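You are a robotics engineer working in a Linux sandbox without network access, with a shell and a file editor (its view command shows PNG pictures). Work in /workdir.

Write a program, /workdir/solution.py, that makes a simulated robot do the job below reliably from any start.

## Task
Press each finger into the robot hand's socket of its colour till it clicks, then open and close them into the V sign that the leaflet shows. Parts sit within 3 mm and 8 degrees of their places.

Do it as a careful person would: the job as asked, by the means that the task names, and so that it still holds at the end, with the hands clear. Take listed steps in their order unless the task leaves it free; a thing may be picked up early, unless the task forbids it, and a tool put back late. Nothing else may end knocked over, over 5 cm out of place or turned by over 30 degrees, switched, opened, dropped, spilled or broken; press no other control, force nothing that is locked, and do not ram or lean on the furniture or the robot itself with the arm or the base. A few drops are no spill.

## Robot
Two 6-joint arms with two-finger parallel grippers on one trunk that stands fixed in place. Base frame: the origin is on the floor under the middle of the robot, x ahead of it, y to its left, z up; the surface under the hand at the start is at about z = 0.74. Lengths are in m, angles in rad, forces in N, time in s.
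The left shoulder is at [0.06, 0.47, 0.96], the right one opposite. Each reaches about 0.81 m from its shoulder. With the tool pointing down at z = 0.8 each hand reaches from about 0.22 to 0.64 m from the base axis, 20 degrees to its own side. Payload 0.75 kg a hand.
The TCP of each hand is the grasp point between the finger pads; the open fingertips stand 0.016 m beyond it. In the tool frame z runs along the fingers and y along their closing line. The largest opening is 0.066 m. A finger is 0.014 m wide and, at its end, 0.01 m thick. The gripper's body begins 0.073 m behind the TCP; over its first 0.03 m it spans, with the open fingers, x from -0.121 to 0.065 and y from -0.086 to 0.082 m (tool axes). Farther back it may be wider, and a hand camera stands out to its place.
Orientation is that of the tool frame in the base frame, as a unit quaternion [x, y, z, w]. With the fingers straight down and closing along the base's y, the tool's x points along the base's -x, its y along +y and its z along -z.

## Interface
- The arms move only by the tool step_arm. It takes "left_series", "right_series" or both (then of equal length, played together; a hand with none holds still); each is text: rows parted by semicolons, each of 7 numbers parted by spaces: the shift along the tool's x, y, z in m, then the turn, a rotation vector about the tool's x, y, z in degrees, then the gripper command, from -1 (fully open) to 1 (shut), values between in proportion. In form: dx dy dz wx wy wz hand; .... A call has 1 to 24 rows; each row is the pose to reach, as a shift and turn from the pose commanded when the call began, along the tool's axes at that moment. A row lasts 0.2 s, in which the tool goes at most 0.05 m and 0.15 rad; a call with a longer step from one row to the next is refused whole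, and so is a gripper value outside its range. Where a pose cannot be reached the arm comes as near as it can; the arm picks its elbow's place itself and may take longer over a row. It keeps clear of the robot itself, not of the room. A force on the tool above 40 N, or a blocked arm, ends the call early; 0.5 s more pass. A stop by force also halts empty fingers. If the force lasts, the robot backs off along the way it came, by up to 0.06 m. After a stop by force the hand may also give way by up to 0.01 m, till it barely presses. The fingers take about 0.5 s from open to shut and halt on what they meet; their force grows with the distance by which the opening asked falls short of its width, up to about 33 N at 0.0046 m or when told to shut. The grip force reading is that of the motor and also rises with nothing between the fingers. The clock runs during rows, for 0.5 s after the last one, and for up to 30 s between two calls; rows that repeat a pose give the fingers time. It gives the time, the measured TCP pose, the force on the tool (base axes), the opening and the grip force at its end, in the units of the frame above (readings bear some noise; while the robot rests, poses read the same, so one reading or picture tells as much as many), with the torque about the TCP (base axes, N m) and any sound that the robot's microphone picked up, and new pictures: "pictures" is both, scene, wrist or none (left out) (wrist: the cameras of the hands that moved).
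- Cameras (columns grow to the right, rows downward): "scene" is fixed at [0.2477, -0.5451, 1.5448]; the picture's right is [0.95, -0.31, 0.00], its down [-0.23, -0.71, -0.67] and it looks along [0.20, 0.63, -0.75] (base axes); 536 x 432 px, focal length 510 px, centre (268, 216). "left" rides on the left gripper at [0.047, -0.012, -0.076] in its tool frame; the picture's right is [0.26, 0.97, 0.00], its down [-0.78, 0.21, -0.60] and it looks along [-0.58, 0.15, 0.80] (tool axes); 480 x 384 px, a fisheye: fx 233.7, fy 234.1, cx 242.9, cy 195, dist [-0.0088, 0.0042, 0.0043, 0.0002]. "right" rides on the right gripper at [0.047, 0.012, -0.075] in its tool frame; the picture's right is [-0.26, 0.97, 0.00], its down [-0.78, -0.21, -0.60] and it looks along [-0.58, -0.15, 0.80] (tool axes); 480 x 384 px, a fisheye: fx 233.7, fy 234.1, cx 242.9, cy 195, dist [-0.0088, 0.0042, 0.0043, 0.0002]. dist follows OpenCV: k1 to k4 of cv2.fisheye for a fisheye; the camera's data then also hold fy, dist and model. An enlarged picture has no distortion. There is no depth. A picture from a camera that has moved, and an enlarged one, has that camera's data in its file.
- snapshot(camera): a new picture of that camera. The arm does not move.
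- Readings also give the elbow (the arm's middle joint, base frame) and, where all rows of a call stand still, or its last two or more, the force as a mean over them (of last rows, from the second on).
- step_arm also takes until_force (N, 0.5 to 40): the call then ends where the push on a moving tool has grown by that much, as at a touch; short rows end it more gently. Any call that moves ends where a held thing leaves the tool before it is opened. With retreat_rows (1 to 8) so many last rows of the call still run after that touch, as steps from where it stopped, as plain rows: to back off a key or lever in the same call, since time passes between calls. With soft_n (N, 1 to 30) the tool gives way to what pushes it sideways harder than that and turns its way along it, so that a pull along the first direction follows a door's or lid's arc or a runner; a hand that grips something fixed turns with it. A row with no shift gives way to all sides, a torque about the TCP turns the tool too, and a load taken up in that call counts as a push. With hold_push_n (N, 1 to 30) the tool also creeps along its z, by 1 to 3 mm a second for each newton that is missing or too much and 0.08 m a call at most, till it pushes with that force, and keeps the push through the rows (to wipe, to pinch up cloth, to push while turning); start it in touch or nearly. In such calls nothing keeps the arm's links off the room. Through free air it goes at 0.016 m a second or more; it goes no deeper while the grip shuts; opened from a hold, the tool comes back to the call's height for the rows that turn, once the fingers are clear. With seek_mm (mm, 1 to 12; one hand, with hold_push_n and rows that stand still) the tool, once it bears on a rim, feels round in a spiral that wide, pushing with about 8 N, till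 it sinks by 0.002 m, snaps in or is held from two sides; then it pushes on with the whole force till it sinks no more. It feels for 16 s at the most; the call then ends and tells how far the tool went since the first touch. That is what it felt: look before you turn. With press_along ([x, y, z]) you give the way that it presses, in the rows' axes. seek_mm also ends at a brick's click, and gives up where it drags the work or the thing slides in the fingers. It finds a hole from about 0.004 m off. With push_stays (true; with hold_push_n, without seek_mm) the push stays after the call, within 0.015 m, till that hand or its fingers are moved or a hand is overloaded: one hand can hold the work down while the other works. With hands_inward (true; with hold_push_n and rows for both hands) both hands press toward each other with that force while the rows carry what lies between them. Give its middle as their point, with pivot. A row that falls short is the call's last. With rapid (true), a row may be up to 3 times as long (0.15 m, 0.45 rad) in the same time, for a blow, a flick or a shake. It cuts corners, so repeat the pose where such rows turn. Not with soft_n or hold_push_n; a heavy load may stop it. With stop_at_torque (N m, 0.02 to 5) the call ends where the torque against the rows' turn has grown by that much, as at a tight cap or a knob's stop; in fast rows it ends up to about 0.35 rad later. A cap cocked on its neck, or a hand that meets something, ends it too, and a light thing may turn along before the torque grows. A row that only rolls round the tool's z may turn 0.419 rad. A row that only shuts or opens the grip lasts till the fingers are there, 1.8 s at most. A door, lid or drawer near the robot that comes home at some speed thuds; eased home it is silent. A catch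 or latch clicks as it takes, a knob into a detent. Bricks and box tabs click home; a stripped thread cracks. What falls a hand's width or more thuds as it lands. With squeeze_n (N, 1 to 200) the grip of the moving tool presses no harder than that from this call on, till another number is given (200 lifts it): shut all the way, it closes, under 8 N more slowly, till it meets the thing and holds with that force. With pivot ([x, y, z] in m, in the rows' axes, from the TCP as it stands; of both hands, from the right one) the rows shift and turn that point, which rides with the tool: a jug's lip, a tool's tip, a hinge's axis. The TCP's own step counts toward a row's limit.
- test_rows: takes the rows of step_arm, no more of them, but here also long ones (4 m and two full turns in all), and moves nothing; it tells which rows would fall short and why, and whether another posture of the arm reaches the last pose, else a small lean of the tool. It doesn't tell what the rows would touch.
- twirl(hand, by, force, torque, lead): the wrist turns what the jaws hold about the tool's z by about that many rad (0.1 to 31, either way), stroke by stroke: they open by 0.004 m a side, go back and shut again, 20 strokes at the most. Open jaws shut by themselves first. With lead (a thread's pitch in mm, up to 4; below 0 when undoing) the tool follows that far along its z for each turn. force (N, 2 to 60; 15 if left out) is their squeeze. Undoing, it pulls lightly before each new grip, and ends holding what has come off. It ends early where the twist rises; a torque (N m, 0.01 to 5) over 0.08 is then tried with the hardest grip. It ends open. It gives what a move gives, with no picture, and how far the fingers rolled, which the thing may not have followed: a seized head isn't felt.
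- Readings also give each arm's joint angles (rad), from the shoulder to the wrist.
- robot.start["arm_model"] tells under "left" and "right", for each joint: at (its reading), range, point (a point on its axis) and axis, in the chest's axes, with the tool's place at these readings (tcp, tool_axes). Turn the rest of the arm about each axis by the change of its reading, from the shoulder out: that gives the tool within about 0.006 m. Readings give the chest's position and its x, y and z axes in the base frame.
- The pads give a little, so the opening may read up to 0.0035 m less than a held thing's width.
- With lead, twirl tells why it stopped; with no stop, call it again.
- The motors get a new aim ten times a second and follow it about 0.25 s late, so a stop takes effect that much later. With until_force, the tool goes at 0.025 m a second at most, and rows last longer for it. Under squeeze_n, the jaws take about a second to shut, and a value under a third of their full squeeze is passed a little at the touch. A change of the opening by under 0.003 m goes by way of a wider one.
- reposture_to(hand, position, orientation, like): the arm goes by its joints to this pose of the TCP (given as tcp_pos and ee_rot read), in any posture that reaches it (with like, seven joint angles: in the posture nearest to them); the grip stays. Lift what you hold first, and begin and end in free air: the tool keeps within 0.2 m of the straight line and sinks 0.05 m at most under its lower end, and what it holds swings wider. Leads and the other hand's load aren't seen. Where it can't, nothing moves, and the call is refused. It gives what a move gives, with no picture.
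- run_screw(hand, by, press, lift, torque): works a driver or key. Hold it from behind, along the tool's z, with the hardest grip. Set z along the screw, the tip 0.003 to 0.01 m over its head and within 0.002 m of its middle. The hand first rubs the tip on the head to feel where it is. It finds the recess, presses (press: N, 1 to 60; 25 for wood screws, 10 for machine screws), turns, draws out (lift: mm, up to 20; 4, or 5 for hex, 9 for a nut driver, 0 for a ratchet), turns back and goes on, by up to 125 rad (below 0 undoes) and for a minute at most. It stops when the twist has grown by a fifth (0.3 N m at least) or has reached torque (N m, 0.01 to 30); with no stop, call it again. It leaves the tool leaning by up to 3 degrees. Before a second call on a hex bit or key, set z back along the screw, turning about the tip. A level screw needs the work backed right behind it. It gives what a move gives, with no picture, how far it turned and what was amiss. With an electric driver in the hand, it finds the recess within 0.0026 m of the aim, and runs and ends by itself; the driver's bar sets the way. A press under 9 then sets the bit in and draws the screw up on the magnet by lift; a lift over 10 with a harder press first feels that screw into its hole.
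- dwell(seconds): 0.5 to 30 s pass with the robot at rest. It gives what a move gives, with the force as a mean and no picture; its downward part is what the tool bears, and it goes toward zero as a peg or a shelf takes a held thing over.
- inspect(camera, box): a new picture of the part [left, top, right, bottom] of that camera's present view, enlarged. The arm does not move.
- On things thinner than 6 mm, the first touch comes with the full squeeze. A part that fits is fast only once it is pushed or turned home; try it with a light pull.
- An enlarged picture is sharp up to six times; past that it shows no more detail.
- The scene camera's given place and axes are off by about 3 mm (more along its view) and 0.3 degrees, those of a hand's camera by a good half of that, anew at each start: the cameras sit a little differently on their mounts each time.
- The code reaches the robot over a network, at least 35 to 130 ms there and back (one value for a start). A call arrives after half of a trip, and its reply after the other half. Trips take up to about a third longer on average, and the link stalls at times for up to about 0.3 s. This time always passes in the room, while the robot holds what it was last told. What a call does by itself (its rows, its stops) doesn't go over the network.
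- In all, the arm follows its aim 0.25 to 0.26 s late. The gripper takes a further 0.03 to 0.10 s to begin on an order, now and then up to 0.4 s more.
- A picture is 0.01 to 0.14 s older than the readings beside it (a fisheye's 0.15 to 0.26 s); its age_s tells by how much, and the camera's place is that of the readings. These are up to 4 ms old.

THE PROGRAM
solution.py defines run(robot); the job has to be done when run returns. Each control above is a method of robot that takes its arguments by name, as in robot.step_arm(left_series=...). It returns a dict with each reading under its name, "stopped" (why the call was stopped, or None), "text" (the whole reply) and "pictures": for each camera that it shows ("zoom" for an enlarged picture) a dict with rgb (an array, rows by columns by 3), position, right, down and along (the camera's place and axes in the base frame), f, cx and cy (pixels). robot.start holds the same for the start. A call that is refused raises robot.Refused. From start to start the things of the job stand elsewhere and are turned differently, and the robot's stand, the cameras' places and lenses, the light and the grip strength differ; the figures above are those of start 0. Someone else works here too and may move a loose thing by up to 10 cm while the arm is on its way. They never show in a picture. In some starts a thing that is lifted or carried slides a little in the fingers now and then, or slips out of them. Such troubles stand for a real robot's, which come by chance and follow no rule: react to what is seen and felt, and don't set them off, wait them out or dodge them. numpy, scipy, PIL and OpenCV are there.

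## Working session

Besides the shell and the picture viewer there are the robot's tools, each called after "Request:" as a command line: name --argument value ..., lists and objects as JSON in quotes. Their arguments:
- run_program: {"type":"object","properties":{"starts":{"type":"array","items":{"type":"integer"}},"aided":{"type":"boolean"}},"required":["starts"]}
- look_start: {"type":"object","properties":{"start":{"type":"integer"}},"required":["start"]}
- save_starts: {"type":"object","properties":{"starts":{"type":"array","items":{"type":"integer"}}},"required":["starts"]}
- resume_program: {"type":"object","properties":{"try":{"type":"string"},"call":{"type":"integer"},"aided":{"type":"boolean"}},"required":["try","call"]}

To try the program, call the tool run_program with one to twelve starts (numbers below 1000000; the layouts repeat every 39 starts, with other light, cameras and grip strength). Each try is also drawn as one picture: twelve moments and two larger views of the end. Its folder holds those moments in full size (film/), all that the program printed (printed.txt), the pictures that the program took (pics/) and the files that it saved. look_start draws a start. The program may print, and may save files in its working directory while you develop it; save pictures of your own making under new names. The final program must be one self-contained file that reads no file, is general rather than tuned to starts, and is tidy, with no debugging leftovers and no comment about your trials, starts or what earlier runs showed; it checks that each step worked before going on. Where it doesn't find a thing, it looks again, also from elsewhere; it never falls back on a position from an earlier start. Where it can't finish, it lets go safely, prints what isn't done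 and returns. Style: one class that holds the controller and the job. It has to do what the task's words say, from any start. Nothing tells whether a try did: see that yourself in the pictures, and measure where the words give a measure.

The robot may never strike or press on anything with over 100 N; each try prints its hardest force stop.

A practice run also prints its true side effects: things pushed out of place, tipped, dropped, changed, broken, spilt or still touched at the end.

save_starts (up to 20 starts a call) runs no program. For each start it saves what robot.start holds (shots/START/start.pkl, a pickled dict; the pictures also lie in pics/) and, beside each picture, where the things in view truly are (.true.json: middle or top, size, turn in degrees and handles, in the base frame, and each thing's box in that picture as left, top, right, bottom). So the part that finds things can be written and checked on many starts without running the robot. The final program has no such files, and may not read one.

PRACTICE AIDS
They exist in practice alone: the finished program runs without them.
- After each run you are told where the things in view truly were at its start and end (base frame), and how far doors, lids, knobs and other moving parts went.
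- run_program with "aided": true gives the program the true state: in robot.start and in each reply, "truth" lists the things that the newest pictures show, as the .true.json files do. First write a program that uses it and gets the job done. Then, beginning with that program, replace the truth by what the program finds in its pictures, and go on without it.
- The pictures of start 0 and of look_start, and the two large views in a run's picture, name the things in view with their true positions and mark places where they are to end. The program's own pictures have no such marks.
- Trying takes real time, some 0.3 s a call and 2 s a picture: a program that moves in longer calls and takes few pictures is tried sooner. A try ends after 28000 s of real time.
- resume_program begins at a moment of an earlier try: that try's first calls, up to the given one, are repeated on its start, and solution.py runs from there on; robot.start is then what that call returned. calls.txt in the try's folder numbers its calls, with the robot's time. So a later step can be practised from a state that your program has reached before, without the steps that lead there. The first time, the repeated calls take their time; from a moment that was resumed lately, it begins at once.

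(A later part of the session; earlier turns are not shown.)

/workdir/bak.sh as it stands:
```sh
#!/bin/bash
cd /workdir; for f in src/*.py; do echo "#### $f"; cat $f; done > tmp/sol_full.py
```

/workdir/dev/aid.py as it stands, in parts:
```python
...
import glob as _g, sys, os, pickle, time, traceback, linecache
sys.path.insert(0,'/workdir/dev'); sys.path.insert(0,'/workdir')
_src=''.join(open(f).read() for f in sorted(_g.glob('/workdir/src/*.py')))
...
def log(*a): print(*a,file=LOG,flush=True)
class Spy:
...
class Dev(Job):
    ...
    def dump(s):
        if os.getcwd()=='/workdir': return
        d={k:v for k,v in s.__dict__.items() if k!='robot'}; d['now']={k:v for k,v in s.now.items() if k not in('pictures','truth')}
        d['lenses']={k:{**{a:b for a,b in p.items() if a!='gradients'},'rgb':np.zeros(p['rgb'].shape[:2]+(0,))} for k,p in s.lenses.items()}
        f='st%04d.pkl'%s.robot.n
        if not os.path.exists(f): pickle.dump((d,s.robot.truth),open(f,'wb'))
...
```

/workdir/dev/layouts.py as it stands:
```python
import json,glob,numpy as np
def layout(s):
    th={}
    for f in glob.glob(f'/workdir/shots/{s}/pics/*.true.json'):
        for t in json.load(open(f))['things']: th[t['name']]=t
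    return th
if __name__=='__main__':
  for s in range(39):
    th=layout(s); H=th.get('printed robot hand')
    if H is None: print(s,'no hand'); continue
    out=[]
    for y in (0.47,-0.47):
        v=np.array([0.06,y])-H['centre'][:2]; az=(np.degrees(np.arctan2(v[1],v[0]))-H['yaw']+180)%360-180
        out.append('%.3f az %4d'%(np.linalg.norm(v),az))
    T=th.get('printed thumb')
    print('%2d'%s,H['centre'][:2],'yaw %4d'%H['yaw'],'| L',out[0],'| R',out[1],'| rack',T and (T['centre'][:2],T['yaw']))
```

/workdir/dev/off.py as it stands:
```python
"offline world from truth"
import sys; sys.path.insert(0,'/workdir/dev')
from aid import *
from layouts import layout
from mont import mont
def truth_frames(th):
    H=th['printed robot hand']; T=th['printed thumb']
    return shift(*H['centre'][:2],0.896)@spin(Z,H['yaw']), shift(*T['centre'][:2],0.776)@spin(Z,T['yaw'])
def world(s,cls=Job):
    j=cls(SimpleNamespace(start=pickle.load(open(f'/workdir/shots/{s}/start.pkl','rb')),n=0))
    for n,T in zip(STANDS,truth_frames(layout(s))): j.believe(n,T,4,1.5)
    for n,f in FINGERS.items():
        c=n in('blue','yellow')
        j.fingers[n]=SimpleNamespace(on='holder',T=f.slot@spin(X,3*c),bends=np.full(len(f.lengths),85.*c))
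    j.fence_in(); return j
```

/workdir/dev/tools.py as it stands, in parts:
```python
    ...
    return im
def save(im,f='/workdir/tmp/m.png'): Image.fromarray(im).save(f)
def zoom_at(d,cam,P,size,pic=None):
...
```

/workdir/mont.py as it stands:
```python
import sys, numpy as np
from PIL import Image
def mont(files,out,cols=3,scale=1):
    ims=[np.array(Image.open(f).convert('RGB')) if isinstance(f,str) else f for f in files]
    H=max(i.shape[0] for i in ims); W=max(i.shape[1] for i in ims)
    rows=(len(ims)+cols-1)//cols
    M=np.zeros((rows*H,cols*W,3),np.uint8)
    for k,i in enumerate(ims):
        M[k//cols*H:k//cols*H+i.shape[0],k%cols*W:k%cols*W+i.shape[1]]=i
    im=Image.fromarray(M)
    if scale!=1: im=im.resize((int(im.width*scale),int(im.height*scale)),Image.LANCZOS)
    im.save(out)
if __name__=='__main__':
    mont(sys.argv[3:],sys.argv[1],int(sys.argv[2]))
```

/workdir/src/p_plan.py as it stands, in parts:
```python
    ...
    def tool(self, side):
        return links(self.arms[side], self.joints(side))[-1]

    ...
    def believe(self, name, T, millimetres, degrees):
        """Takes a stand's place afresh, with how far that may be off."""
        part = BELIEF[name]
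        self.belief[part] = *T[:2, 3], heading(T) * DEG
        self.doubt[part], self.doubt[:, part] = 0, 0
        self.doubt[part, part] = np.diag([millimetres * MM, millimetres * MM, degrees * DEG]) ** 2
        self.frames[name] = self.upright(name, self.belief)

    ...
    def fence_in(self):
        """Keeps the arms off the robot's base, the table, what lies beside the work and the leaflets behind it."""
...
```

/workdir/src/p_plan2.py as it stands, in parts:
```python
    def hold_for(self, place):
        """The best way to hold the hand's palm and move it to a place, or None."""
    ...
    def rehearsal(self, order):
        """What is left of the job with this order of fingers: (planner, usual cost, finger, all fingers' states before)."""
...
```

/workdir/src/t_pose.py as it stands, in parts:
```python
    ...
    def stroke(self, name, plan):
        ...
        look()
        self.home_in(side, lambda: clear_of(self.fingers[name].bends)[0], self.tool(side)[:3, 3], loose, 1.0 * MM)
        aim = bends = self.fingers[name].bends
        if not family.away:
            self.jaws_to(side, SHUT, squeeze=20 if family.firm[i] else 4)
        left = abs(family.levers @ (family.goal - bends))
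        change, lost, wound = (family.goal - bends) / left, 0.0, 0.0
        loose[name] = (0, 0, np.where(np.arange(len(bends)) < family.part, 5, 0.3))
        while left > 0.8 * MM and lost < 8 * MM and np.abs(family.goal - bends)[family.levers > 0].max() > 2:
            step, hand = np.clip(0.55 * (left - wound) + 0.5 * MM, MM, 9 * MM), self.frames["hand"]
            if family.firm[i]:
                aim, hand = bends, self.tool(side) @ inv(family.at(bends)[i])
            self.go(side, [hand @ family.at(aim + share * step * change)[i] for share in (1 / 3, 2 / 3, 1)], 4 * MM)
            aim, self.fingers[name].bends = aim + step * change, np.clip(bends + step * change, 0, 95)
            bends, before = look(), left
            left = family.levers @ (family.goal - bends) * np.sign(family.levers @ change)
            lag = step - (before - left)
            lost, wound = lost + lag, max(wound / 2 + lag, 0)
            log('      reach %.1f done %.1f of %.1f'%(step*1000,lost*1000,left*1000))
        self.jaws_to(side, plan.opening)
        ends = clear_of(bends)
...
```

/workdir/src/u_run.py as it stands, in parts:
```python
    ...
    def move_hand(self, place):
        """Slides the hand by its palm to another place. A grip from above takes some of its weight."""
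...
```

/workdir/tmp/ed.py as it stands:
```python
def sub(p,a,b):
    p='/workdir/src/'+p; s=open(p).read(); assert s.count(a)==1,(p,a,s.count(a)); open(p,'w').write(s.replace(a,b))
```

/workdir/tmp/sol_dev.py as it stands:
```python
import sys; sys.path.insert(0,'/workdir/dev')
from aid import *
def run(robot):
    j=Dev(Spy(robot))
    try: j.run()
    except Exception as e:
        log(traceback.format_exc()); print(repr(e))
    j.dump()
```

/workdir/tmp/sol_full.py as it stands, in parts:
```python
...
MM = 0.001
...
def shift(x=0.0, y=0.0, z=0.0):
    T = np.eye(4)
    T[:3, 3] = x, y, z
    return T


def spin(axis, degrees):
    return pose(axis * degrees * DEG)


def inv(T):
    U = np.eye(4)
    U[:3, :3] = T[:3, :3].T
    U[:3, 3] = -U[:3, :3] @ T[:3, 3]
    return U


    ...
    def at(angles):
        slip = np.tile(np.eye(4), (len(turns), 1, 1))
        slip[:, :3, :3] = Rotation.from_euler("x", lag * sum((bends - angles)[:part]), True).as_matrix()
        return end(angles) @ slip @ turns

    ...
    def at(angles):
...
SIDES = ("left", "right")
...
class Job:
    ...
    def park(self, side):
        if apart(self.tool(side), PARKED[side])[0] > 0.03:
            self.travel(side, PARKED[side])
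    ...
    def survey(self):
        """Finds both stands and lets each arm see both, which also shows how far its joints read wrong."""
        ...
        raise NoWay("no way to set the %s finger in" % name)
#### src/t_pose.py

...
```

```bash
cd /workdir; export OMP_NUM_THREADS=1 OPENBLAS_NUM_THREADS=1; python3 - <<'E'
import sys; sys.path.insert(0,'/workdir/tmp')
from ed import sub
sub('t_pose.py','[family.levers > 0].max() > 2:','[family.levers > 0].max() > 3:')
sub('t_pose.py','''            if family.firm[i]:
                aim, hand = bends, self.tool(side) @ inv(family.at(bends)[i])
''','''            if family.firm[i] or step < 5 * MM:
                aim, hand = bends, self.tool(side) @ inv(family.at(bends)[i])
''')
E
./bak.sh; cat > solution.py <<'E'
import sys; sys.path.insert(0,'/workdir/dev')
import aid
from aid import *
def run(robot):
    j=Dev(Spy(robot))
    try:
        j.survey(); here=j.frames['hand']
        place=shift(-0.11,0.09)@here@spin(Z,-60)
        log('hold',j.hold_for(place))
        j.move_hand(place)
        real=aid.palm_grips; aid.palm_grips=lambda bare: real(False)
        for t,turn in ((0.4,-45),(0.4,-60),(0.6,-45),(0.7,-60)):
            back=shift(-0.11*t,0.09*t)@here@spin(Z,turn); o=j.hold_for(back); log('back',t,turn,o and (o.side,o.total))
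            if o: j.move_hand(back); break
        for s in SIDES: j.park(s)
    except Exception as e:
        log(traceback.format_exc()); print(repr(e))
    j.dump()
E
cat > tmp/t24.py <<'E'
import sys; sys.path.insert(0,'/workdir/dev')
from off import *
j=world(38); here=j.frames['hand']
for dx,dy,turn in ((-0.11,0.09,-60),(-0.11,0.09,0),(-0.13,0.13,0),(0,0,-90),(0,0,90),(-0.09,0.09,90),(-0.09,0.09,-120)):
    place=shift(dx,dy)@here@spin(Z,turn); o=j.hold_for(place); print(dx,dy,turn,o and (o.side,round(o.total,1),o.grip.above))
E
python3 tmp/t24.py
```

```text
-0.11 0.09 -60 ('right', np.float64(1.8), True)
-0.11 0.09 0 ('right', np.float64(1.7), True)
-0.13 0.13 0 ('right', np.float64(1.7), True)
0 0 -90 ('right', np.float64(1.9), True)
0 0 90 None
-0.09 0.09 90 None
-0.09 0.09 -120 None
```

Request:
run_program --starts '[38]' --aided true

```text
start 38: the program ran to its end; ended at 211 s after 82 calls; force stops 0; side effects: none; picture: runs/028_start38/film.png
truly, at the start (base frame, m): printed robot hand middle [0.568, -0.089, 0.818], turned 89.0 degrees; printed index finger middle [0.339, -0.105, 0.78], turned -80.0 degrees; printed long finger middle [0.363, -0.241, 0.78], turned -80.0 degrees; printed ring finger middle [0.356, -0.196, 0.78], turned -80.0 degrees; printed little finger middle [0.33, -0.06, 0.78], turned -80.0 degrees; printed thumb middle [0.347, -0.15, 0.78], turned -80.0 degrees; ring finger tip middle [0.354, -0.189, 0.852], turned to 0.0 degrees (shut 0.0, open 95.0); index finger tip middle [0.341, -0.117, 0.85], turned to 0.0 degrees (shut 0.0, open 95.0); little finger link middle [0.313, -0.063, 0.795], turned to 85.0 degrees (shut 0.0, open 95.0); ring finger link middle [0.355, -0.193, 0.814], turned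 to 0.0 degrees (shut 0.0, open 95.0); index finger link middle [0.34, -0.109, 0.814], turned to 0.0 degrees (shut 0.0, open 95.0); long finger link middle [0.341, -0.245, 0.795], turned to 85.0 degrees (shut 0.0, open 95.0); thumb tip middle [0.347, -0.15, 0.82], turned to 0.0 degrees (shut 0.0, open 95.0); little finger tip middle [0.295, -0.068, 0.782], turned to 85.0 degrees (shut 0.0, open 95.0); long finger tip middle [0.317, -0.252, 0.777], turned to 85.0 degrees (shut 0.0, open 95.0); finger holder middle [0.355, -0.149, 0.758], turned -80.0 degrees
truly, at the end (base frame, m): printed robot hand middle [0.506, -0.038, 0.818], turned 38.0 degrees; printed index finger middle [0.339, -0.105, 0.78], turned -80.0 degrees; printed long finger middle [0.363, -0.241, 0.78], turned -80.0 degrees; printed ring finger middle [0.356, -0.196, 0.78], turned -80.0 degrees; printed little finger middle [0.33, -0.06, 0.78], turned -80.0 degrees; printed thumb middle [0.347, -0.15, 0.78], turned -80.0 degrees; heater cover middle [0.456, -0.58, 0.818], turned -90.0 degrees; new nozzle middle [0.416, -0.455, 0.766], turned 90.0 degrees; ring finger tip middle [0.354, -0.189, 0.852], turned to 0.0 degrees (shut 0.0, open 95.0); nozzle block middle [0.416, -0.455, 0.753], turned -90.0 degrees; long finger link middle [0.341, -0.245, 0.795], turned to 85.0 degrees (shut 0.0, open 95.0); long finger tip middle [0.317, -0.252, 0.777], turned to 85.0 degrees (shut 0.0, open 95.0); ring finger link middle [0.355, -0.193, 0.814], turned to 0.0 degrees (shut 0.0, open 95.0); red plug middle [0.386, 0.312, 0.746], turned 180.0 degrees; green plug middle [0.341, 0.285, 0.746], turned 180.0 degrees; thumb tip middle [0.347, -0.15, 0.82], turned to 0.0 degrees (shut 0.0, open 95.0)
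truly, parts that move: ring finger tip turns from 0 (shut) to 95 (open) degrees: 0 at the start, 0 to 0 on the way, 0 at the end; index finger tip turns from 0 (shut) to 95 (open) degrees: 0 at the start, 0 to 0 on the way, 0 at the end; little finger link turns from 0 (shut) to 95 (open) degrees: 85 at the start, 85 to 85 on the way, 85 at the end; ring finger link turns from 0 (shut) to 95 (open) degrees: 0 at the start, 0 to 0 on the way, 0 at the end; index finger link turns from 0 (shut) to 95 (open) degrees: 0 at the start, 0 to 0 on the way, 0 at the end; long finger link turns from 0 (shut) to 95 (open) degrees: 85 at the start, 85 to 85 on the way, 85 at the end; thumb tip turns from 0 (shut) to 95 (open) degrees: 0 at the start, 0 to 0 on the way, 0 at the end; little finger tip turns from 0 (shut) to 95 (open) degrees: 85 at the start, 85 to 85 on the way, 85 at the end
```

```bash
cd /workdir; awk '/^> move_hand/{f=1} f' runs/028_start38/trace.txt | grep -v '^> \(travel\|park\|withdraw\|come_near\|home_in\)\|toolerr\|^  ov' | grep 'ff 3\|ff 2\|^>\|back\|learnt\|SET\|Error' | cut -c1-170
```

```text
> move_hand [call 18]
       learnt right [ 0.6 -0.  -0.1 -2.6 -0.4 -0.1] hand [572.4 -93.   89.2] true [([0.568, -0.089], 89.0)]
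  #49 t=131 R rows 2 p [ 0.5724 -0.0925  0.8902] F [-4.3, -3.8, 4.5] w 25.6 ff 33.6
  #50 t=132 R rows 4 p [ 0.5721 -0.0929  0.8904] F [-11.6, -5.1, -12.4] w 25.6 ff 33.5
  #51 t=137 R rows 21 p [ 0.5451 -0.0761  0.8881] F [10.0, -4.6, -2.1] w 25.6 ff 32.6
  #52 t=142 R rows 21 p [ 0.4859 -0.0218  0.8851] F [6.2, -0.6, -7.4] w 25.6 ff 33.3
  #53 t=145 R rows 14 p [ 0.4629 -0.0054  0.8827] F [-6.7, -15.5, 1.7] w 25.6 ff 32.6
> let_go right 0.048 [call 53]
> revisit right hand [call 56]
> recognise right hand [call 58]
       learnt right [ 0.6 -0.  -0.1 -2.6 -0.4 -0.1] hand [461.8  -2.1  29.9] true [([0.459, 0.001], 30.0)]
back 0.4 -45 None
back 0.4 -60 ('right', np.float64(4.508238408825684))
> move_hand [call 59]
       learnt right [ 0.6 -0.  -0.1 -2.6 -0.4 -0.1] hand [461.7  -2.4  29.9] true [([0.459, 0.001], 30.0)]
  #72 t=180 R rows 2 p [ 0.4336 -0.0245  0.8492] F [-5.9, -7.7, 4.0] w 26.3 ff 33.1
  #73 t=181 R rows 2 p [ 0.4336 -0.0245  0.8492] F [-5.5, -7.4, 5.4] w 26.3 ff 32.8
  #74 t=185 R rows 21 p [ 0.4841 -0.0582  0.8494] F [-15.7, -1.7, 2.8] w 26.3 ff 32.6
> let_go right 0.048 [call 74]
  #75 t=186 R rows 2 p [ 0.4933 -0.0662  0.8502] F [-10.2, -2.2, -0.3] w 48.9 ff 2.2
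  #76 t=188 R rows 4 p [ 0.4824 -0.0795  0.8643] F [3.8, 10.0, -7.1] w 48.9 ff 2.7
> revisit right hand [call 77]
> recognise right hand [call 79]
       learnt right [ 0.6  0.  -0.1 -2.6 -0.4 -0.1] hand [508.7 -39.9  37.4] true [([0.506, -0.038], 38.0)]
```

View /workdir/runs/028_start38/film.png

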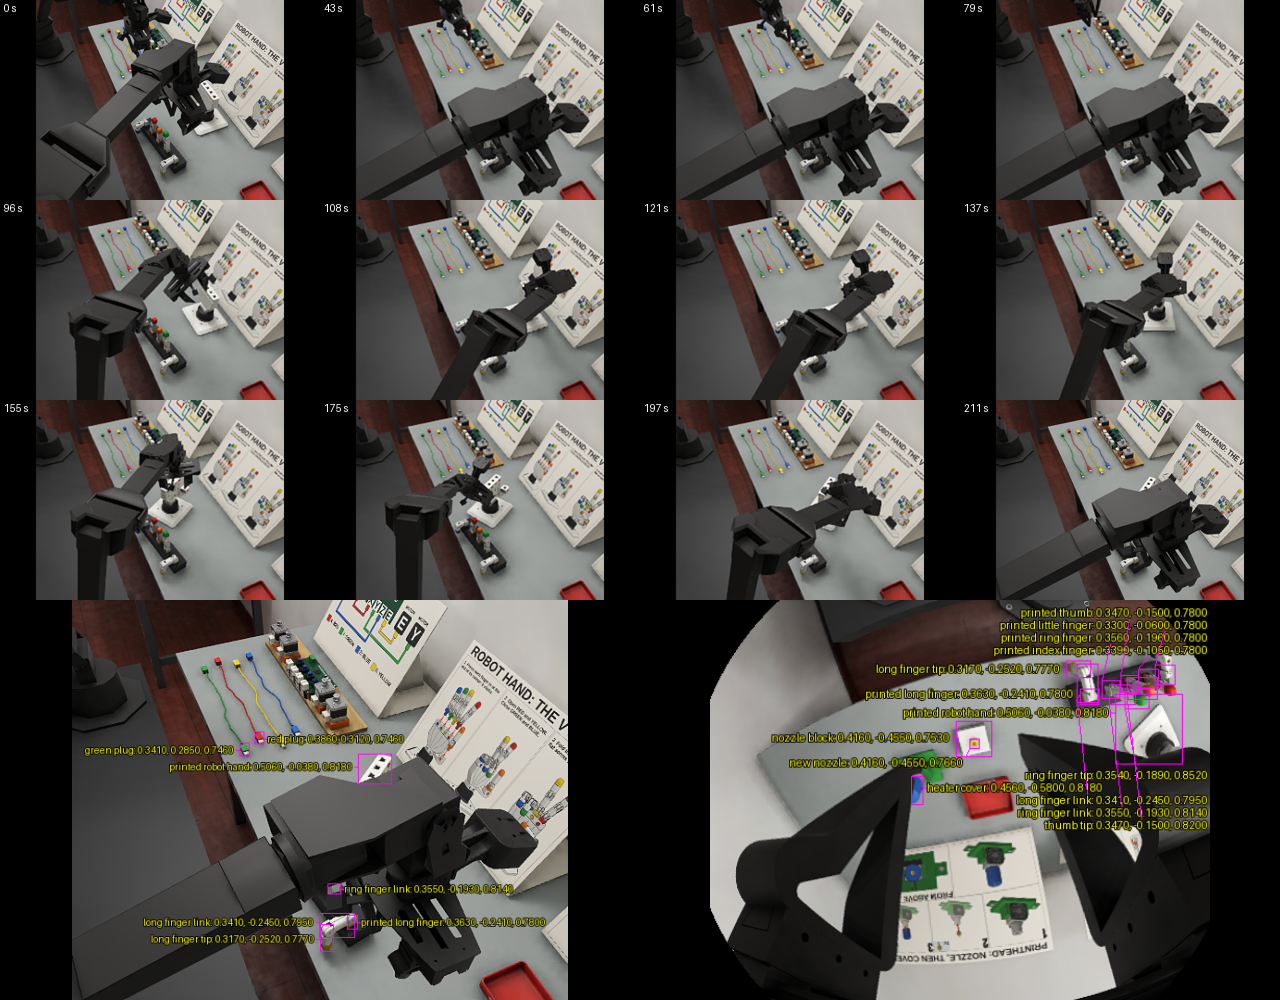

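```bash
cd /workdir; cp tmp/sol_dev.py solution.py; export OMP_NUM_THREADS=1 OPENBLAS_NUM_THREADS=1; cat > tmp/t25.py <<'E'
import sys; sys.path.insert(0,'/workdir/dev')
from off import *
for x,y in eval(sys.argv[1]):
  for yaw in range(-180,180,30):
    j=world(0); j.ground=[]; j.believe('holder',shift(0.42,-0.2)@spin(Z,-90),4,1); j.believe('hand',shift(x,y)@spin(Z,yaw),4,1); j.fence_in()
    out=[]; t=time.time(); tot=0
    for planner,usual,name,j.fingers in j.rehearsal(ORDERS[0])[::-1]:
        p=planner(name,usual+4); e=max(p.total-usual,0) if p else 9; tot+=e
        if e>0.2: out.append('%s%s %.1f'%(name[:2],'R'*(usual>5),e))
        if tot>8: break
    print(x,y,yaw,'=> %.1f'%tot,' '.join(out),'%.0fs'%(time.time()-t),flush=True)
E
(timeout 1500 python3 tmp/t25.py "[(0.40,0.04),(0.46,0.04)]" > tmp/o1.txt 2>&1 &) ; (timeout 1500 python3 tmp/t25.py "[(0.40,0.13),(0.46,0.15)]" > tmp/o2.txt 2>&1 &); sleep 420; cat tmp/o1.txt tmp/o2.txt
```

```text
0.4 0.04 -180 => 0.7 blR 0.7 21s
0.4 0.04 -150 => 3.8 yeR 2.3 blR 1.5 17s
0.4 0.04 -120 => 4.5 yeR 3.3 blR 1.2 16s
0.4 0.04 -90 => 0.2  15s
0.4 0.04 -60 => 0.1  18s
0.4 0.04 -30 => 0.7 reR 0.7 14s
0.4 0.04 0 => 11.0 or 2.0 orR 9.0 15s
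0.4 0.04 30 => 9.0 or 9.0 3s
0.4 0.04 60 => 8.6 or 3.0 gr 0.8 ye 2.7 ye 2.1 10s
0.4 0.04 90 => 11.5 gr 2.3 ye 9.0 12s
0.4 0.04 120 => 6.4 gr 0.2 ye 1.7 ye 0.4 orR 3.3 blR 0.7 36s
0.4 0.04 150 => 3.9 gr 0.2 orR 1.1 yeR 1.6 blR 0.8 36s
0.46 0.04 -180 => 1.1 gr 0.9 16s
0.46 0.04 -150 => 2.3 yeR 1.1 blR 1.2 14s
0.46 0.04 -120 => 0.2  14s
0.46 0.04 -90 => 0.4 or 0.4 15s
0.46 0.04 -60 => 0.9 reR 0.7 16s
0.46 0.04 -30 => 2.3 or 0.3 ye 0.9 reR 1.1 15s
0.46 0.04 0 => 10.6 or 1.6 orR 9.0 9s
0.46 0.04 30 => 9.0 or 9.0 1s
0.46 0.04 60 => 13.1 or 3.0 gr 1.1 ye 9.0 5s
0.46 0.04 90 => 13.9 gr 3.9 ye 0.9 ye 9.0 10s
0.46 0.04 120 => 8.7 gr 0.3 ye 3.3 ye 2.9 orR 2.0 24s
0.46 0.04 150 => 7.3 gr 1.1 gr 0.8 ye 0.7 orR 1.0 grR 0.6 yeR 2.0 blR 1.2 39s
0.4 0.13 -180 => 0.8 blR 0.6 26s
0.4 0.13 -150 => 3.3 yeR 2.8 blR 0.3 19s
0.4 0.13 -120 => 3.3 yeR 2.0 blR 1.3 15s
0.4 0.13 -90 => 1.1 grR 0.7 blR 0.3 20s
0.4 0.13 -60 => 1.4 or 0.4 reR 1.0 18s
0.4 0.13 -30 => 2.6 or 0.3 reR 2.2 32s
0.4 0.13 0 => 11.0 or 2.0 orR 9.0 14s
0.4 0.13 30 => 9.0 or 9.0 2s
0.4 0.13 60 => 12.7 or 3.1 gr 0.6 ye 9.0 14s
0.4 0.13 90 => 6.5 or 0.3 gr 0.6 ye 2.5 ye 0.3 orR 2.9 24s
0.4 0.13 120 => 4.0 gr 0.7 orR 2.7 grR 0.2 45s
0.4 0.13 150 => 6.7 orR 4.0 grR 1.6 blR 0.7 31s
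0.46 0.15 -180 => 0.2  21s
0.46 0.15 -150 => 0.9 yeR 0.9 21s
0.46 0.15 -120 => 3.3 yeR 0.8 blR 2.5 20s
0.46 0.15 -90 => 0.2  26s
0.46 0.15 -60 => 1.8 or 0.9 reR 0.9 28s
```

```bash
cd /workdir; ls -la . src dev tmp | head -120; wc -l src/*.py
```

```text
.:
total 60
drwxr-xr-x 10 agent agent 4096 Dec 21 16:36 .
drwxr-xr-x 22 root  root  4096 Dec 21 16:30 ..
drwxr-xr-x  2 agent agent 4096 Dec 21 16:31 __pycache__
-rwxr-xr-x  1 agent agent   94 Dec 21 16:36 bak.sh
drwxr-xr-x  3 agent agent 4096 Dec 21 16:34 dev
-rw-r--r--  1 agent agent  629 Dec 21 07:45 mont.py
drwxr-xr-x  2 agent agent 4096 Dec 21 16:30 pics
drwxr-xr-x 53 agent agent 4096 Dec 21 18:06 runs
drwxr-xr-x 42 agent agent 4096 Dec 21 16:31 shots
-rw-r--r--  1 agent agent  211 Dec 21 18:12 solution.py
drwxr-xr-x  2 agent agent 4096 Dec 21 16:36 src
drwxr-xr-x  3 agent agent 4096 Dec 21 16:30 start0
drwxr-xr-x  2 agent agent 4096 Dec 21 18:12 tmp
-rwxr-xr-x  1 agent agent  280 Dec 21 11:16 tr.sh
-rwxr-xr-x  1 agent agent  364 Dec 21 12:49 ts.sh

dev:
total 80
drwxr-xr-x  3 agent agent 4096 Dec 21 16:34 .
drwxr-xr-x 10 agent agent 4096 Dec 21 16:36 ..
drwxr-xr-x  2 agent agent 4096 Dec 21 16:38 __pycache__
-rw-r--r--  1 agent agent 9157 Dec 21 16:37 aid.py
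-rw-r--r--  1 agent agent 2524 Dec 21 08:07 ba.py
-rw-r--r--  1 agent agent 2594 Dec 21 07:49 base.py
-rw-r--r--  1 agent agent 5900 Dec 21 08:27 ctl.py
-rw-r--r--  1 agent agent 1714 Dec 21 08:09 fit_fing.py
-rw-r--r--  1 agent agent 1878 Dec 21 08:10 fit_fing2.py
-rw-r--r--  1 agent agent 1227 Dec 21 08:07 fit_hand.py
-rw-r--r--  1 agent agent  691 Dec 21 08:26 layouts.py
-rw-r--r--  1 agent agent  912 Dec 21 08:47 lib.py
-rw-r--r--  1 agent agent  709 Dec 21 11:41 off.py
-rw-r--r--  1 agent agent  739 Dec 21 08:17 plot.py
-rw-r--r--  1 agent agent 4669 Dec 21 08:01 pm.py
-rw-r--r--  1 agent agent 3327 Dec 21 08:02 tools.py

src:
total 132
drwxr-xr-x  2 agent agent  4096 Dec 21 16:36 .
drwxr-xr-x 10 agent agent  4096 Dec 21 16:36 ..
-rw-r--r--  1 agent agent  1442 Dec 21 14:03 a_geometry.py
-rw-r--r--  1 agent agent  3230 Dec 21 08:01 b_shapes.py
-rw-r--r--  1 agent agent  4303 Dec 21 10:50 c_models.py
-rw-r--r--  1 agent agent 15142 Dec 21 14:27 d_vision.py
-rw-r--r--  1 agent agent  4224 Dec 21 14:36 e_arm.py
-rw-r--r--  1 agent agent  4487 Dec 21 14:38 f_room.py
-rw-r--r--  1 agent agent  9576 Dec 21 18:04 g_grips.py
-rw-r--r--  1 agent agent  3117 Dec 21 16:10 m_job.py
-rw-r--r--  1 agent agent 15488 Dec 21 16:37 p_plan.py
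-rw-r--r--  1 agent agent  4667 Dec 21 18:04 p_plan2.py
-rw-r--r--  1 agent agent  5573 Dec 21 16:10 q_moves.py
-rw-r--r--  1 agent agent  6105 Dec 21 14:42 r_look.py
-rw-r--r--  1 agent agent  3707 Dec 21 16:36 r_survey.py
-rw-r--r--  1 agent agent  7001 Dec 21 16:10 s_fetch.py
-rw-r--r--  1 agent agent  4026 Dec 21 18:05 t_pose.py
-rw-r--r--  1 agent agent  3924 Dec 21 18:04 u_run.py

tmp:
total 33048
drwxr-xr-x  2 agent agent    4096 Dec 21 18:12 .
drwxr-xr-x 10 agent agent    4096 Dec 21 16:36 ..
-rw-r--r--  1 agent agent   52928 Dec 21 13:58 bands.npy
-rw-r--r--  1 agent agent    1786 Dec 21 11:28 bench.py
-rw-r--r--  1 agent agent     982 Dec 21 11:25 bench_make.py
-rw-r--r--  1 agent agent     969 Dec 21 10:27 cal.py
-rw-r--r--  1 agent agent  175372 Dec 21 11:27 cases.pkl
-rw-r--r--  1 agent agent    1253 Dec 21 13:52 db.py
-rw-r--r--  1 agent agent     474 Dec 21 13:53 db2.py
-rw-r--r--  1 agent agent    1799 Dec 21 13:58 db3.py
-rw-r--r--  1 agent agent    1032 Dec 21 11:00 db4.py
-rw-r--r--  1 agent agent     132 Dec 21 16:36 ed.py
-rw-r--r--  1 agent agent     786 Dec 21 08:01 f1.py
-rw-r--r--  1 agent agent    2973 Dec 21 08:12 fingfit.pkl
-rw-r--r--  1 agent agent     746 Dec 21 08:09 fx.pkl
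-rw-r--r--  1 agent agent     459 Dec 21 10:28 j1.py
-rw-r--r--  1 agent agent    3390 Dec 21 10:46 j2.py
-rw-r--r--  1 agent agent    1340 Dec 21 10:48 j3.py
-rw-r--r--  1 agent agent     326 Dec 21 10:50 j4.py
-rw-r--r--  1 agent agent  186150 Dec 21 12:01 m.jpg
-rw-r--r--  1 agent agent 1886031 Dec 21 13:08 m.png
-rw-r--r--  1 agent agent 2779391 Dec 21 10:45 m2.png
-rw-r--r--  1 agent agent     974 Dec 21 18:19 o1.txt
-rw-r--r--  1 agent agent     859 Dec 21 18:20 o2.txt
-rw-r--r--  1 agent agent   89953 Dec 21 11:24 p.png
-rw-r--r--  1 agent agent     747 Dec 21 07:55 r1.py
-rw-r--r--  1 agent agent     958 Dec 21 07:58 r2.py
-rw-r--r--  1 agent agent    1220 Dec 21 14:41 s1.py
-rw-r--r--  1 agent agent   45149 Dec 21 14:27 s1_0_hand.jpg
-rw-r--r--  1 agent agent   44843 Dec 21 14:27 s1_0_holder.jpg
-rw-r--r--  1 agent agent   42724 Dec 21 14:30 s1_10_hand.jpg
-rw-r--r--  1 agent agent   38502 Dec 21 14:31 s1_10_holder.jpg
-rw-r--r--  1 agent agent   42897 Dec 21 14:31 s1_11_hand.jpg
-rw-r--r--  1 agent agent   42936 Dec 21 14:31 s1_11_holder.jpg
-rw-r--r--  1 agent agent   47376 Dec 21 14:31 s1_12_hand.jpg
-rw-r--r--  1 agent agent   41826 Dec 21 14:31 s1_12_holder.jpg
-rw-r--r--  1 agent agent   43420 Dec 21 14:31 s1_13_hand.jpg
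-rw-r--r--  1 agent agent   33474 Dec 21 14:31 s1_13_holder.jpg
-rw-r--r--  1 agent agent   40556 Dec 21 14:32 s1_14_hand.jpg
-rw-r--r--  1 agent agent   37001 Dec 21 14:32 s1_14_holder.jpg
-rw-r--r--  1 agent agent   36616 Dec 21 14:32 s1_15_hand.jpg
-rw-r--r--  1 agent agent   37860 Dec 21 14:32 s1_15_holder.jpg
-rw-r--r--  1 agent agent   50054 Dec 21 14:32 s1_16_hand.jpg
-rw-r--r--  1 agent agent   37360 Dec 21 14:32 s1_16_holder.jpg
-rw-r--r--  1 agent agent   41995 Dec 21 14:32 s1_17_hand.jpg
-rw-r--r--  1 agent agent   39537 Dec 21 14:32 s1_17_holder.jpg
-rw-r--r--  1 agent agent   44081 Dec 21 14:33 s1_18_hand.jpg
-rw-r--r--  1 agent agent   43757 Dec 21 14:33 s1_18_holder.jpg
-rw-r--r--  1 agent agent   43478 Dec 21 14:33 s1_19_hand.jpg
-rw-r--r--  1 agent agent   36093 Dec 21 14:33 s1_19_holder.jpg
-rw-r--r--  1 agent agent   41817 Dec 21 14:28 s1_1_hand.jpg
-rw-r--r--  1 agent agent   42226 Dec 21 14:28 s1_1_holder.jpg
-rw-r--r--  1 agent agent   44368 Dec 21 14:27 s1_20_hand.jpg
-rw-r--r--  1 agent agent   37774 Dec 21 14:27 s1_20_holder.jpg
-rw-r--r--  1 agent agent   43651 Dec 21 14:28 s1_21_hand.jpg
-rw-r--r--  1 agent agent   39919 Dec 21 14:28 s1_21_holder.jpg
-rw-r--r--  1 agent agent   43868 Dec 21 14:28 s1_22_hand.jpg
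-rw-r--r--  1 agent agent   39296 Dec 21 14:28 s1_22_holder.jpg
-rw-r--r--  1 agent agent   42045 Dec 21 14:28 s1_23_hand.jpg
-rw-r--r--  1 agent agent   40734 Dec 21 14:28 s1_23_holder.jpg
   70 src/a_geometry.py
   68 src/b_shapes.py
   76 src/c_models.py
  260 src/d_vision.py
   79 src/e_arm.py
   93 src/f_room.py
  182 src/g_grips.py
   61 src/m_job.py
  253 src/p_plan.py
   72 src/p_plan2.py
   96 src/q_moves.py
  101 src/r_look.py
   76 src/r_survey.py
  155 src/s_fetch.py
   75 src/t_pose.py
   86 src/u_run.py
 1803 total
```

```bash
cd /workdir; cat src/a_geometry.py src/b_shapes.py src/c_models.py
```

```text
import functools
import itertools
from types import SimpleNamespace

import cv2
import numpy as np
from scipy.sparse.csgraph import dijkstra
from scipy.spatial import ConvexHull
from scipy.spatial.transform import Rotation

MM = 0.001
DEG = np.pi / 180
X, Y, Z = np.eye(3)
TABLE = 0.74


# ---------------------------------------------------------------- poses

def pose(turn=(0, 0, 0), at=(0, 0, 0)):
    """4 x 4 pose from a rotation vector and a position."""
    T = np.eye(4)
    T[:3, :3] = cv2.Rodrigues(np.asarray(turn, float))[0]
    T[:3, 3] = at
    return T


def shift(x=0.0, y=0.0, z=0.0):
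    T = np.eye(4)
    T[:3, 3] = x, y, z
    return T


def spin(axis, degrees):
    return pose(axis * degrees * DEG)


def inv(T):
    U = np.eye(4)
    U[:3, :3] = T[:3, :3].T
    U[:3, 3] = -U[:3, :3] @ T[:3, 3]
    return U


def carry(T, points):
    return np.asarray(points) @ T[:3, :3].T + T[:3, 3]


def turn_of(T):
    return Rotation.from_matrix(T[:3, :3]).as_rotvec()


def unit(v):
    return v / np.maximum(np.linalg.norm(v, axis=-1, keepdims=True), 1e-12)


def between(A, B, t):
    """The pose a share t of the way from A to B."""
    D = inv(A) @ B
    return A @ pose(turn_of(D) * t, D[:3, 3] * t)


def apart(A, B):
    """Distance and angle between two poses."""
    D = inv(A) @ B
    return np.linalg.norm(D[:3, 3]), np.linalg.norm(turn_of(D))


def heading(T):
    return np.degrees(np.arctan2(T[1, 0], T[0, 0]))


# ---------------------------------------------------------------- shapes (drawn in mm)

WHITE, BLACK, SHADE, RED, ORANGE, YELLOW, GREEN, BLUE, UNKNOWN = range(9)


def outline(half_x, half_y, radius=0.0, steps=4):
    """Corner points of a rounded rectangle, counter-clockwise."""
    points = []
    for k, (sx, sy) in enumerate([(1, 1), (-1, 1), (-1, -1), (1, -1)]):
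        for a in np.radians(90 * k + np.linspace(0, 90, steps + 1 if radius else 1)):
            points.append([sx * (half_x - radius) + radius * np.cos(a), sy * (half_y - radius) + radius * np.sin(a)])
    return np.array(points)


def circle(radius, steps=24):
    a = np.arange(steps) * 2 * np.pi / steps
    return radius * np.c_[np.cos(a), np.sin(a)]


def stack(*layers, at=(0, 0)):
    """Points of (outline, height) layers."""
    return np.vstack([np.c_[points + at, np.full(len(points), z)] for points, z in layers])


def prism(points, z0, z1, at=(0, 0)):
    return stack((points, z0), (points, z1), at=at)


def edge_samples(a, b, normals, tones, spacing):
    """Rows of point, direction, the two faces' normals, inner and outer tone and share of the length."""
    length = np.linalg.norm(b - a)
    n = max(1, round(length / spacing))
    return [np.r_[a + (b - a) * (i + 0.5) / n, (b - a) / length, *normals, *tones, length / n] for i in range(n)]


def solid(points, tone, sharp=False, spacing=1.5):
    """A convex solid. Its silhouette counts as an edge, and so do its creases if it is sharp."""
    points = np.asarray(points, float) * MM
    hull = ConvexHull(points)
    rows = []
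    for i, near in enumerate(hull.neighbors):
        for k, j in enumerate(near):
            if j > i and hull.equations[i, :3] @ hull.equations[j, :3] < 0.9999:
                a, b = points[np.delete(hull.simplices[i], k)]
                rows += edge_samples(a, b, hull.equations[[i, j], :3], (tone, UNKNOWN), spacing * MM)
    middle = (points.min(0) + points.max(0)) / 2
    return SimpleNamespace(planes=np.unique(hull.equations.round(7), axis=0), middle=middle, tone=tone, sharp=sharp,
                           radius=np.linalg.norm(points - middle, axis=1).max(), edges=np.array(rows), marks=[])


def mark(host, points, normal, inside, outside, spacing=1.5, slope=0.0):
    """Draws a closed line (counter-clockwise about normal) on a solid; slope leans its face inward."""
    points = np.asarray(points, float) * MM
    for a, b in zip(points, np.roll(points, -1, 0)):
        outward = unit(np.cross(b - a, normal))
        host.marks += edge_samples(a, b, (unit(normal - slope * outward), outward), (inside, outside), spacing * MM)


def body(*solids):
    """A rigid group of solids with all their edge samples in one table."""
    rows = [np.c_[table, np.full((len(table), 3), (i, kind, s.sharp))]
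            for i, s in enumerate(solids) for kind, table in enumerate((s.edges, s.marks)) if len(table)]
    t = np.vstack(rows)
    return SimpleNamespace(solids=solids, point=t[:, :3], direction=t[:, 3:6], n1=t[:, 6:9], n2=t[:, 9:12],
                           inside=t[:, 12].astype(int), outside=t[:, 13].astype(int), length=t[:, 14],
                           owner=t[:, 15].astype(int), drawn=t[:, 16] > 0, sharp=t[:, 17] > 0)



# ---------------------------------------------------------------- the parts
# The hand's frame sits on the middle of its top face, with the palm toward -y. A finger's frame sits under its
# collar and is turned like the hand once it is in its socket. The holder's frame sits on the thumb's slot.

def finger_shape(tone, slot, socket, hinge, lengths):
    """A finger: a base with peg and collar, then one segment for each length, each on a hinge about its x."""
    hinge = shift(z=18 * MM) @ hinge
    section, arc = outline(8.8, 8.3, 4.7), np.radians(np.arange(0, 181, 20))
    cheek = np.vstack([8.2 * np.c_[np.cos(arc), np.sin(arc)], [[-8.2, -10], [8.2, -10]]])

    def cheeks(T):
        return [solid(carry(T, prism(cheek, 4.8 * s, 9.2 * s)[:, [2, 0, 1]] * MM) / MM, WHITE, True) for s in (1, -1)]

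    def shaft(end):
        return [solid(prism(circle(7, 16), -4.6, 4.6)[:, [2, 0, 1]], WHITE), solid(prism(outline(4.6, 6), 0, 11), WHITE),
                solid(prism(section, 11, end), WHITE)]

    peg = prism(np.array([[3.4, -4.5], [5.8, 4.5], [-5.8, 4.5], [-3.4, -4.5]]), -14, 0)
    bodies = [body(solid(prism(outline(9.15, 8.9), 0, 8.7), tone), solid(peg, tone), *cheeks(hinge))]
    bodies += [body(*shaft(length - 10), *cheeks(shift(z=length * MM))) for length in lengths[:-1]]
    end = lengths[-1]
    dome = [(section * scale, end - drop) for scale, drop in ((1, 17), (1, 9.9), (0.94, 5.8), (0.78, 2.3), (0.54, 0))]
    bodies.append(body(*shaft(end - 17), solid(stack(*dome), tone)))
    return SimpleNamespace(tone=tone, slot=shift(slot * MM), socket=shift(*np.array(socket) * MM), hinge=hinge,
                           lengths=np.array(lengths) * MM, bodies=bodies)


FINGERS = {"blue": finger_shape(BLUE, -92, (-36, 0, 0), spin(Y, -8), (34.3, 35)),
           "red": finger_shape(RED, -46, (36, 0, 0), spin(Y, 12), (39.1, 43.2)),
           "orange": finger_shape(ORANGE, 0, (64, -24, -62), spin(Z, -90), (59.2,)),
           "green": finger_shape(GREEN, 46, (-12, 0, 0), spin(Y, -7), (40.2, 42.1)),
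           "yellow": finger_shape(YELLOW, 92, (12, 0, 0), spin(Y, -7), (45.1, 44.5))}


def segments(name, T, bends):
    """Poses of a finger's base and segments, for its hinges' angles in degrees."""
    shape = FINGERS[name]
    poses, joint = [T], T @ shape.hinge
    for length, bend in zip(shape.lengths, bends):
        poses.append(joint @ spin(X, bend))
        joint = poses[-1] @ shift(z=length)
    return poses


def hand_shape():
    bar = solid(prism(outline(50, 13, 4), -16, 0), WHITE, True, 2)
    block = solid(prism(outline(13, 13, 4), -78, -62, at=(64, -24)), WHITE, True, 2)
    rim = np.array([[4.6, -6], [7.7, 6], [-7.7, 6], [-4.6, -6]])
    hole = np.array([[3.7, -4.8], [6.2, 4.8], [-6.2, 4.8], [-3.7, -4.8]])
    for name, finger in FINGERS.items():
        host, (x, y, z) = block if name == "orange" else bar, finger.socket[:3, 3] / MM
        mark(host, stack((rim, z), at=(x, y)), Z, WHITE, WHITE)
        mark(host, stack((hole, z - 1.0), at=(x, y)), Z, SHADE, WHITE, slope=1.0)
        mark(host, prism(circle(5.2, 16), y - 13.3, 0, at=(x, z - 7.7))[:16, [0, 2, 1]], -Y, finger.tone, WHITE)
    palm = stack(*[(outline(half, 13, 3, 2), z) for half, z in ((50, -16), (49, -48), (24, -86))])
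    strut = prism(np.array([[20, -13], [44, 8], [76, -14], [76, -35], [54, -36]]), -85, -78)
    column = stack((circle(28, 32), -98), (circle(30, 32), -100), (circle(33.5, 32), -135))
    plate = stack((outline(76, 68, 12), -156), (outline(76, 68, 12), -148), (outline(68, 59, 1, 2), -140))
    return body(bar, block, *[solid(points, tone, spacing=4) for points, tone in (
        (palm, WHITE), (prism(outline(20.6, 16.8, 3, 2), -98, -86), WHITE), (strut, WHITE), (column, BLACK),
        (prism(circle(36, 32), -140, -135), BLACK), (plate, WHITE))])


HAND = hand_shape()
HOLDER = body(solid(prism(outline(114.6, 24.6), -36, 0, at=(0, 8)), BLACK, spacing=3))
JAW_MIDDLE = shift(x=4.2 * MM)
JAW_TIP = solid([[s * x, y, z] for s in (1, -1) for x, y, z in (
    (5.1, -0.2, 15.1), (5.1, 0.3, 15.1), (24, 5, -39), (12.6, 25, -30))], BLACK)
JAW = body(JAW_TIP, solid(prism(outline(26, 10), -75, -36, at=(0, 17)), BLACK))


def jaws(T, opening, shape=JAW):
    return [(shape, T @ JAW_MIDDLE @ spin(Z, turn) @ shift(y=opening / 2)) for turn in (0, 180)]
```

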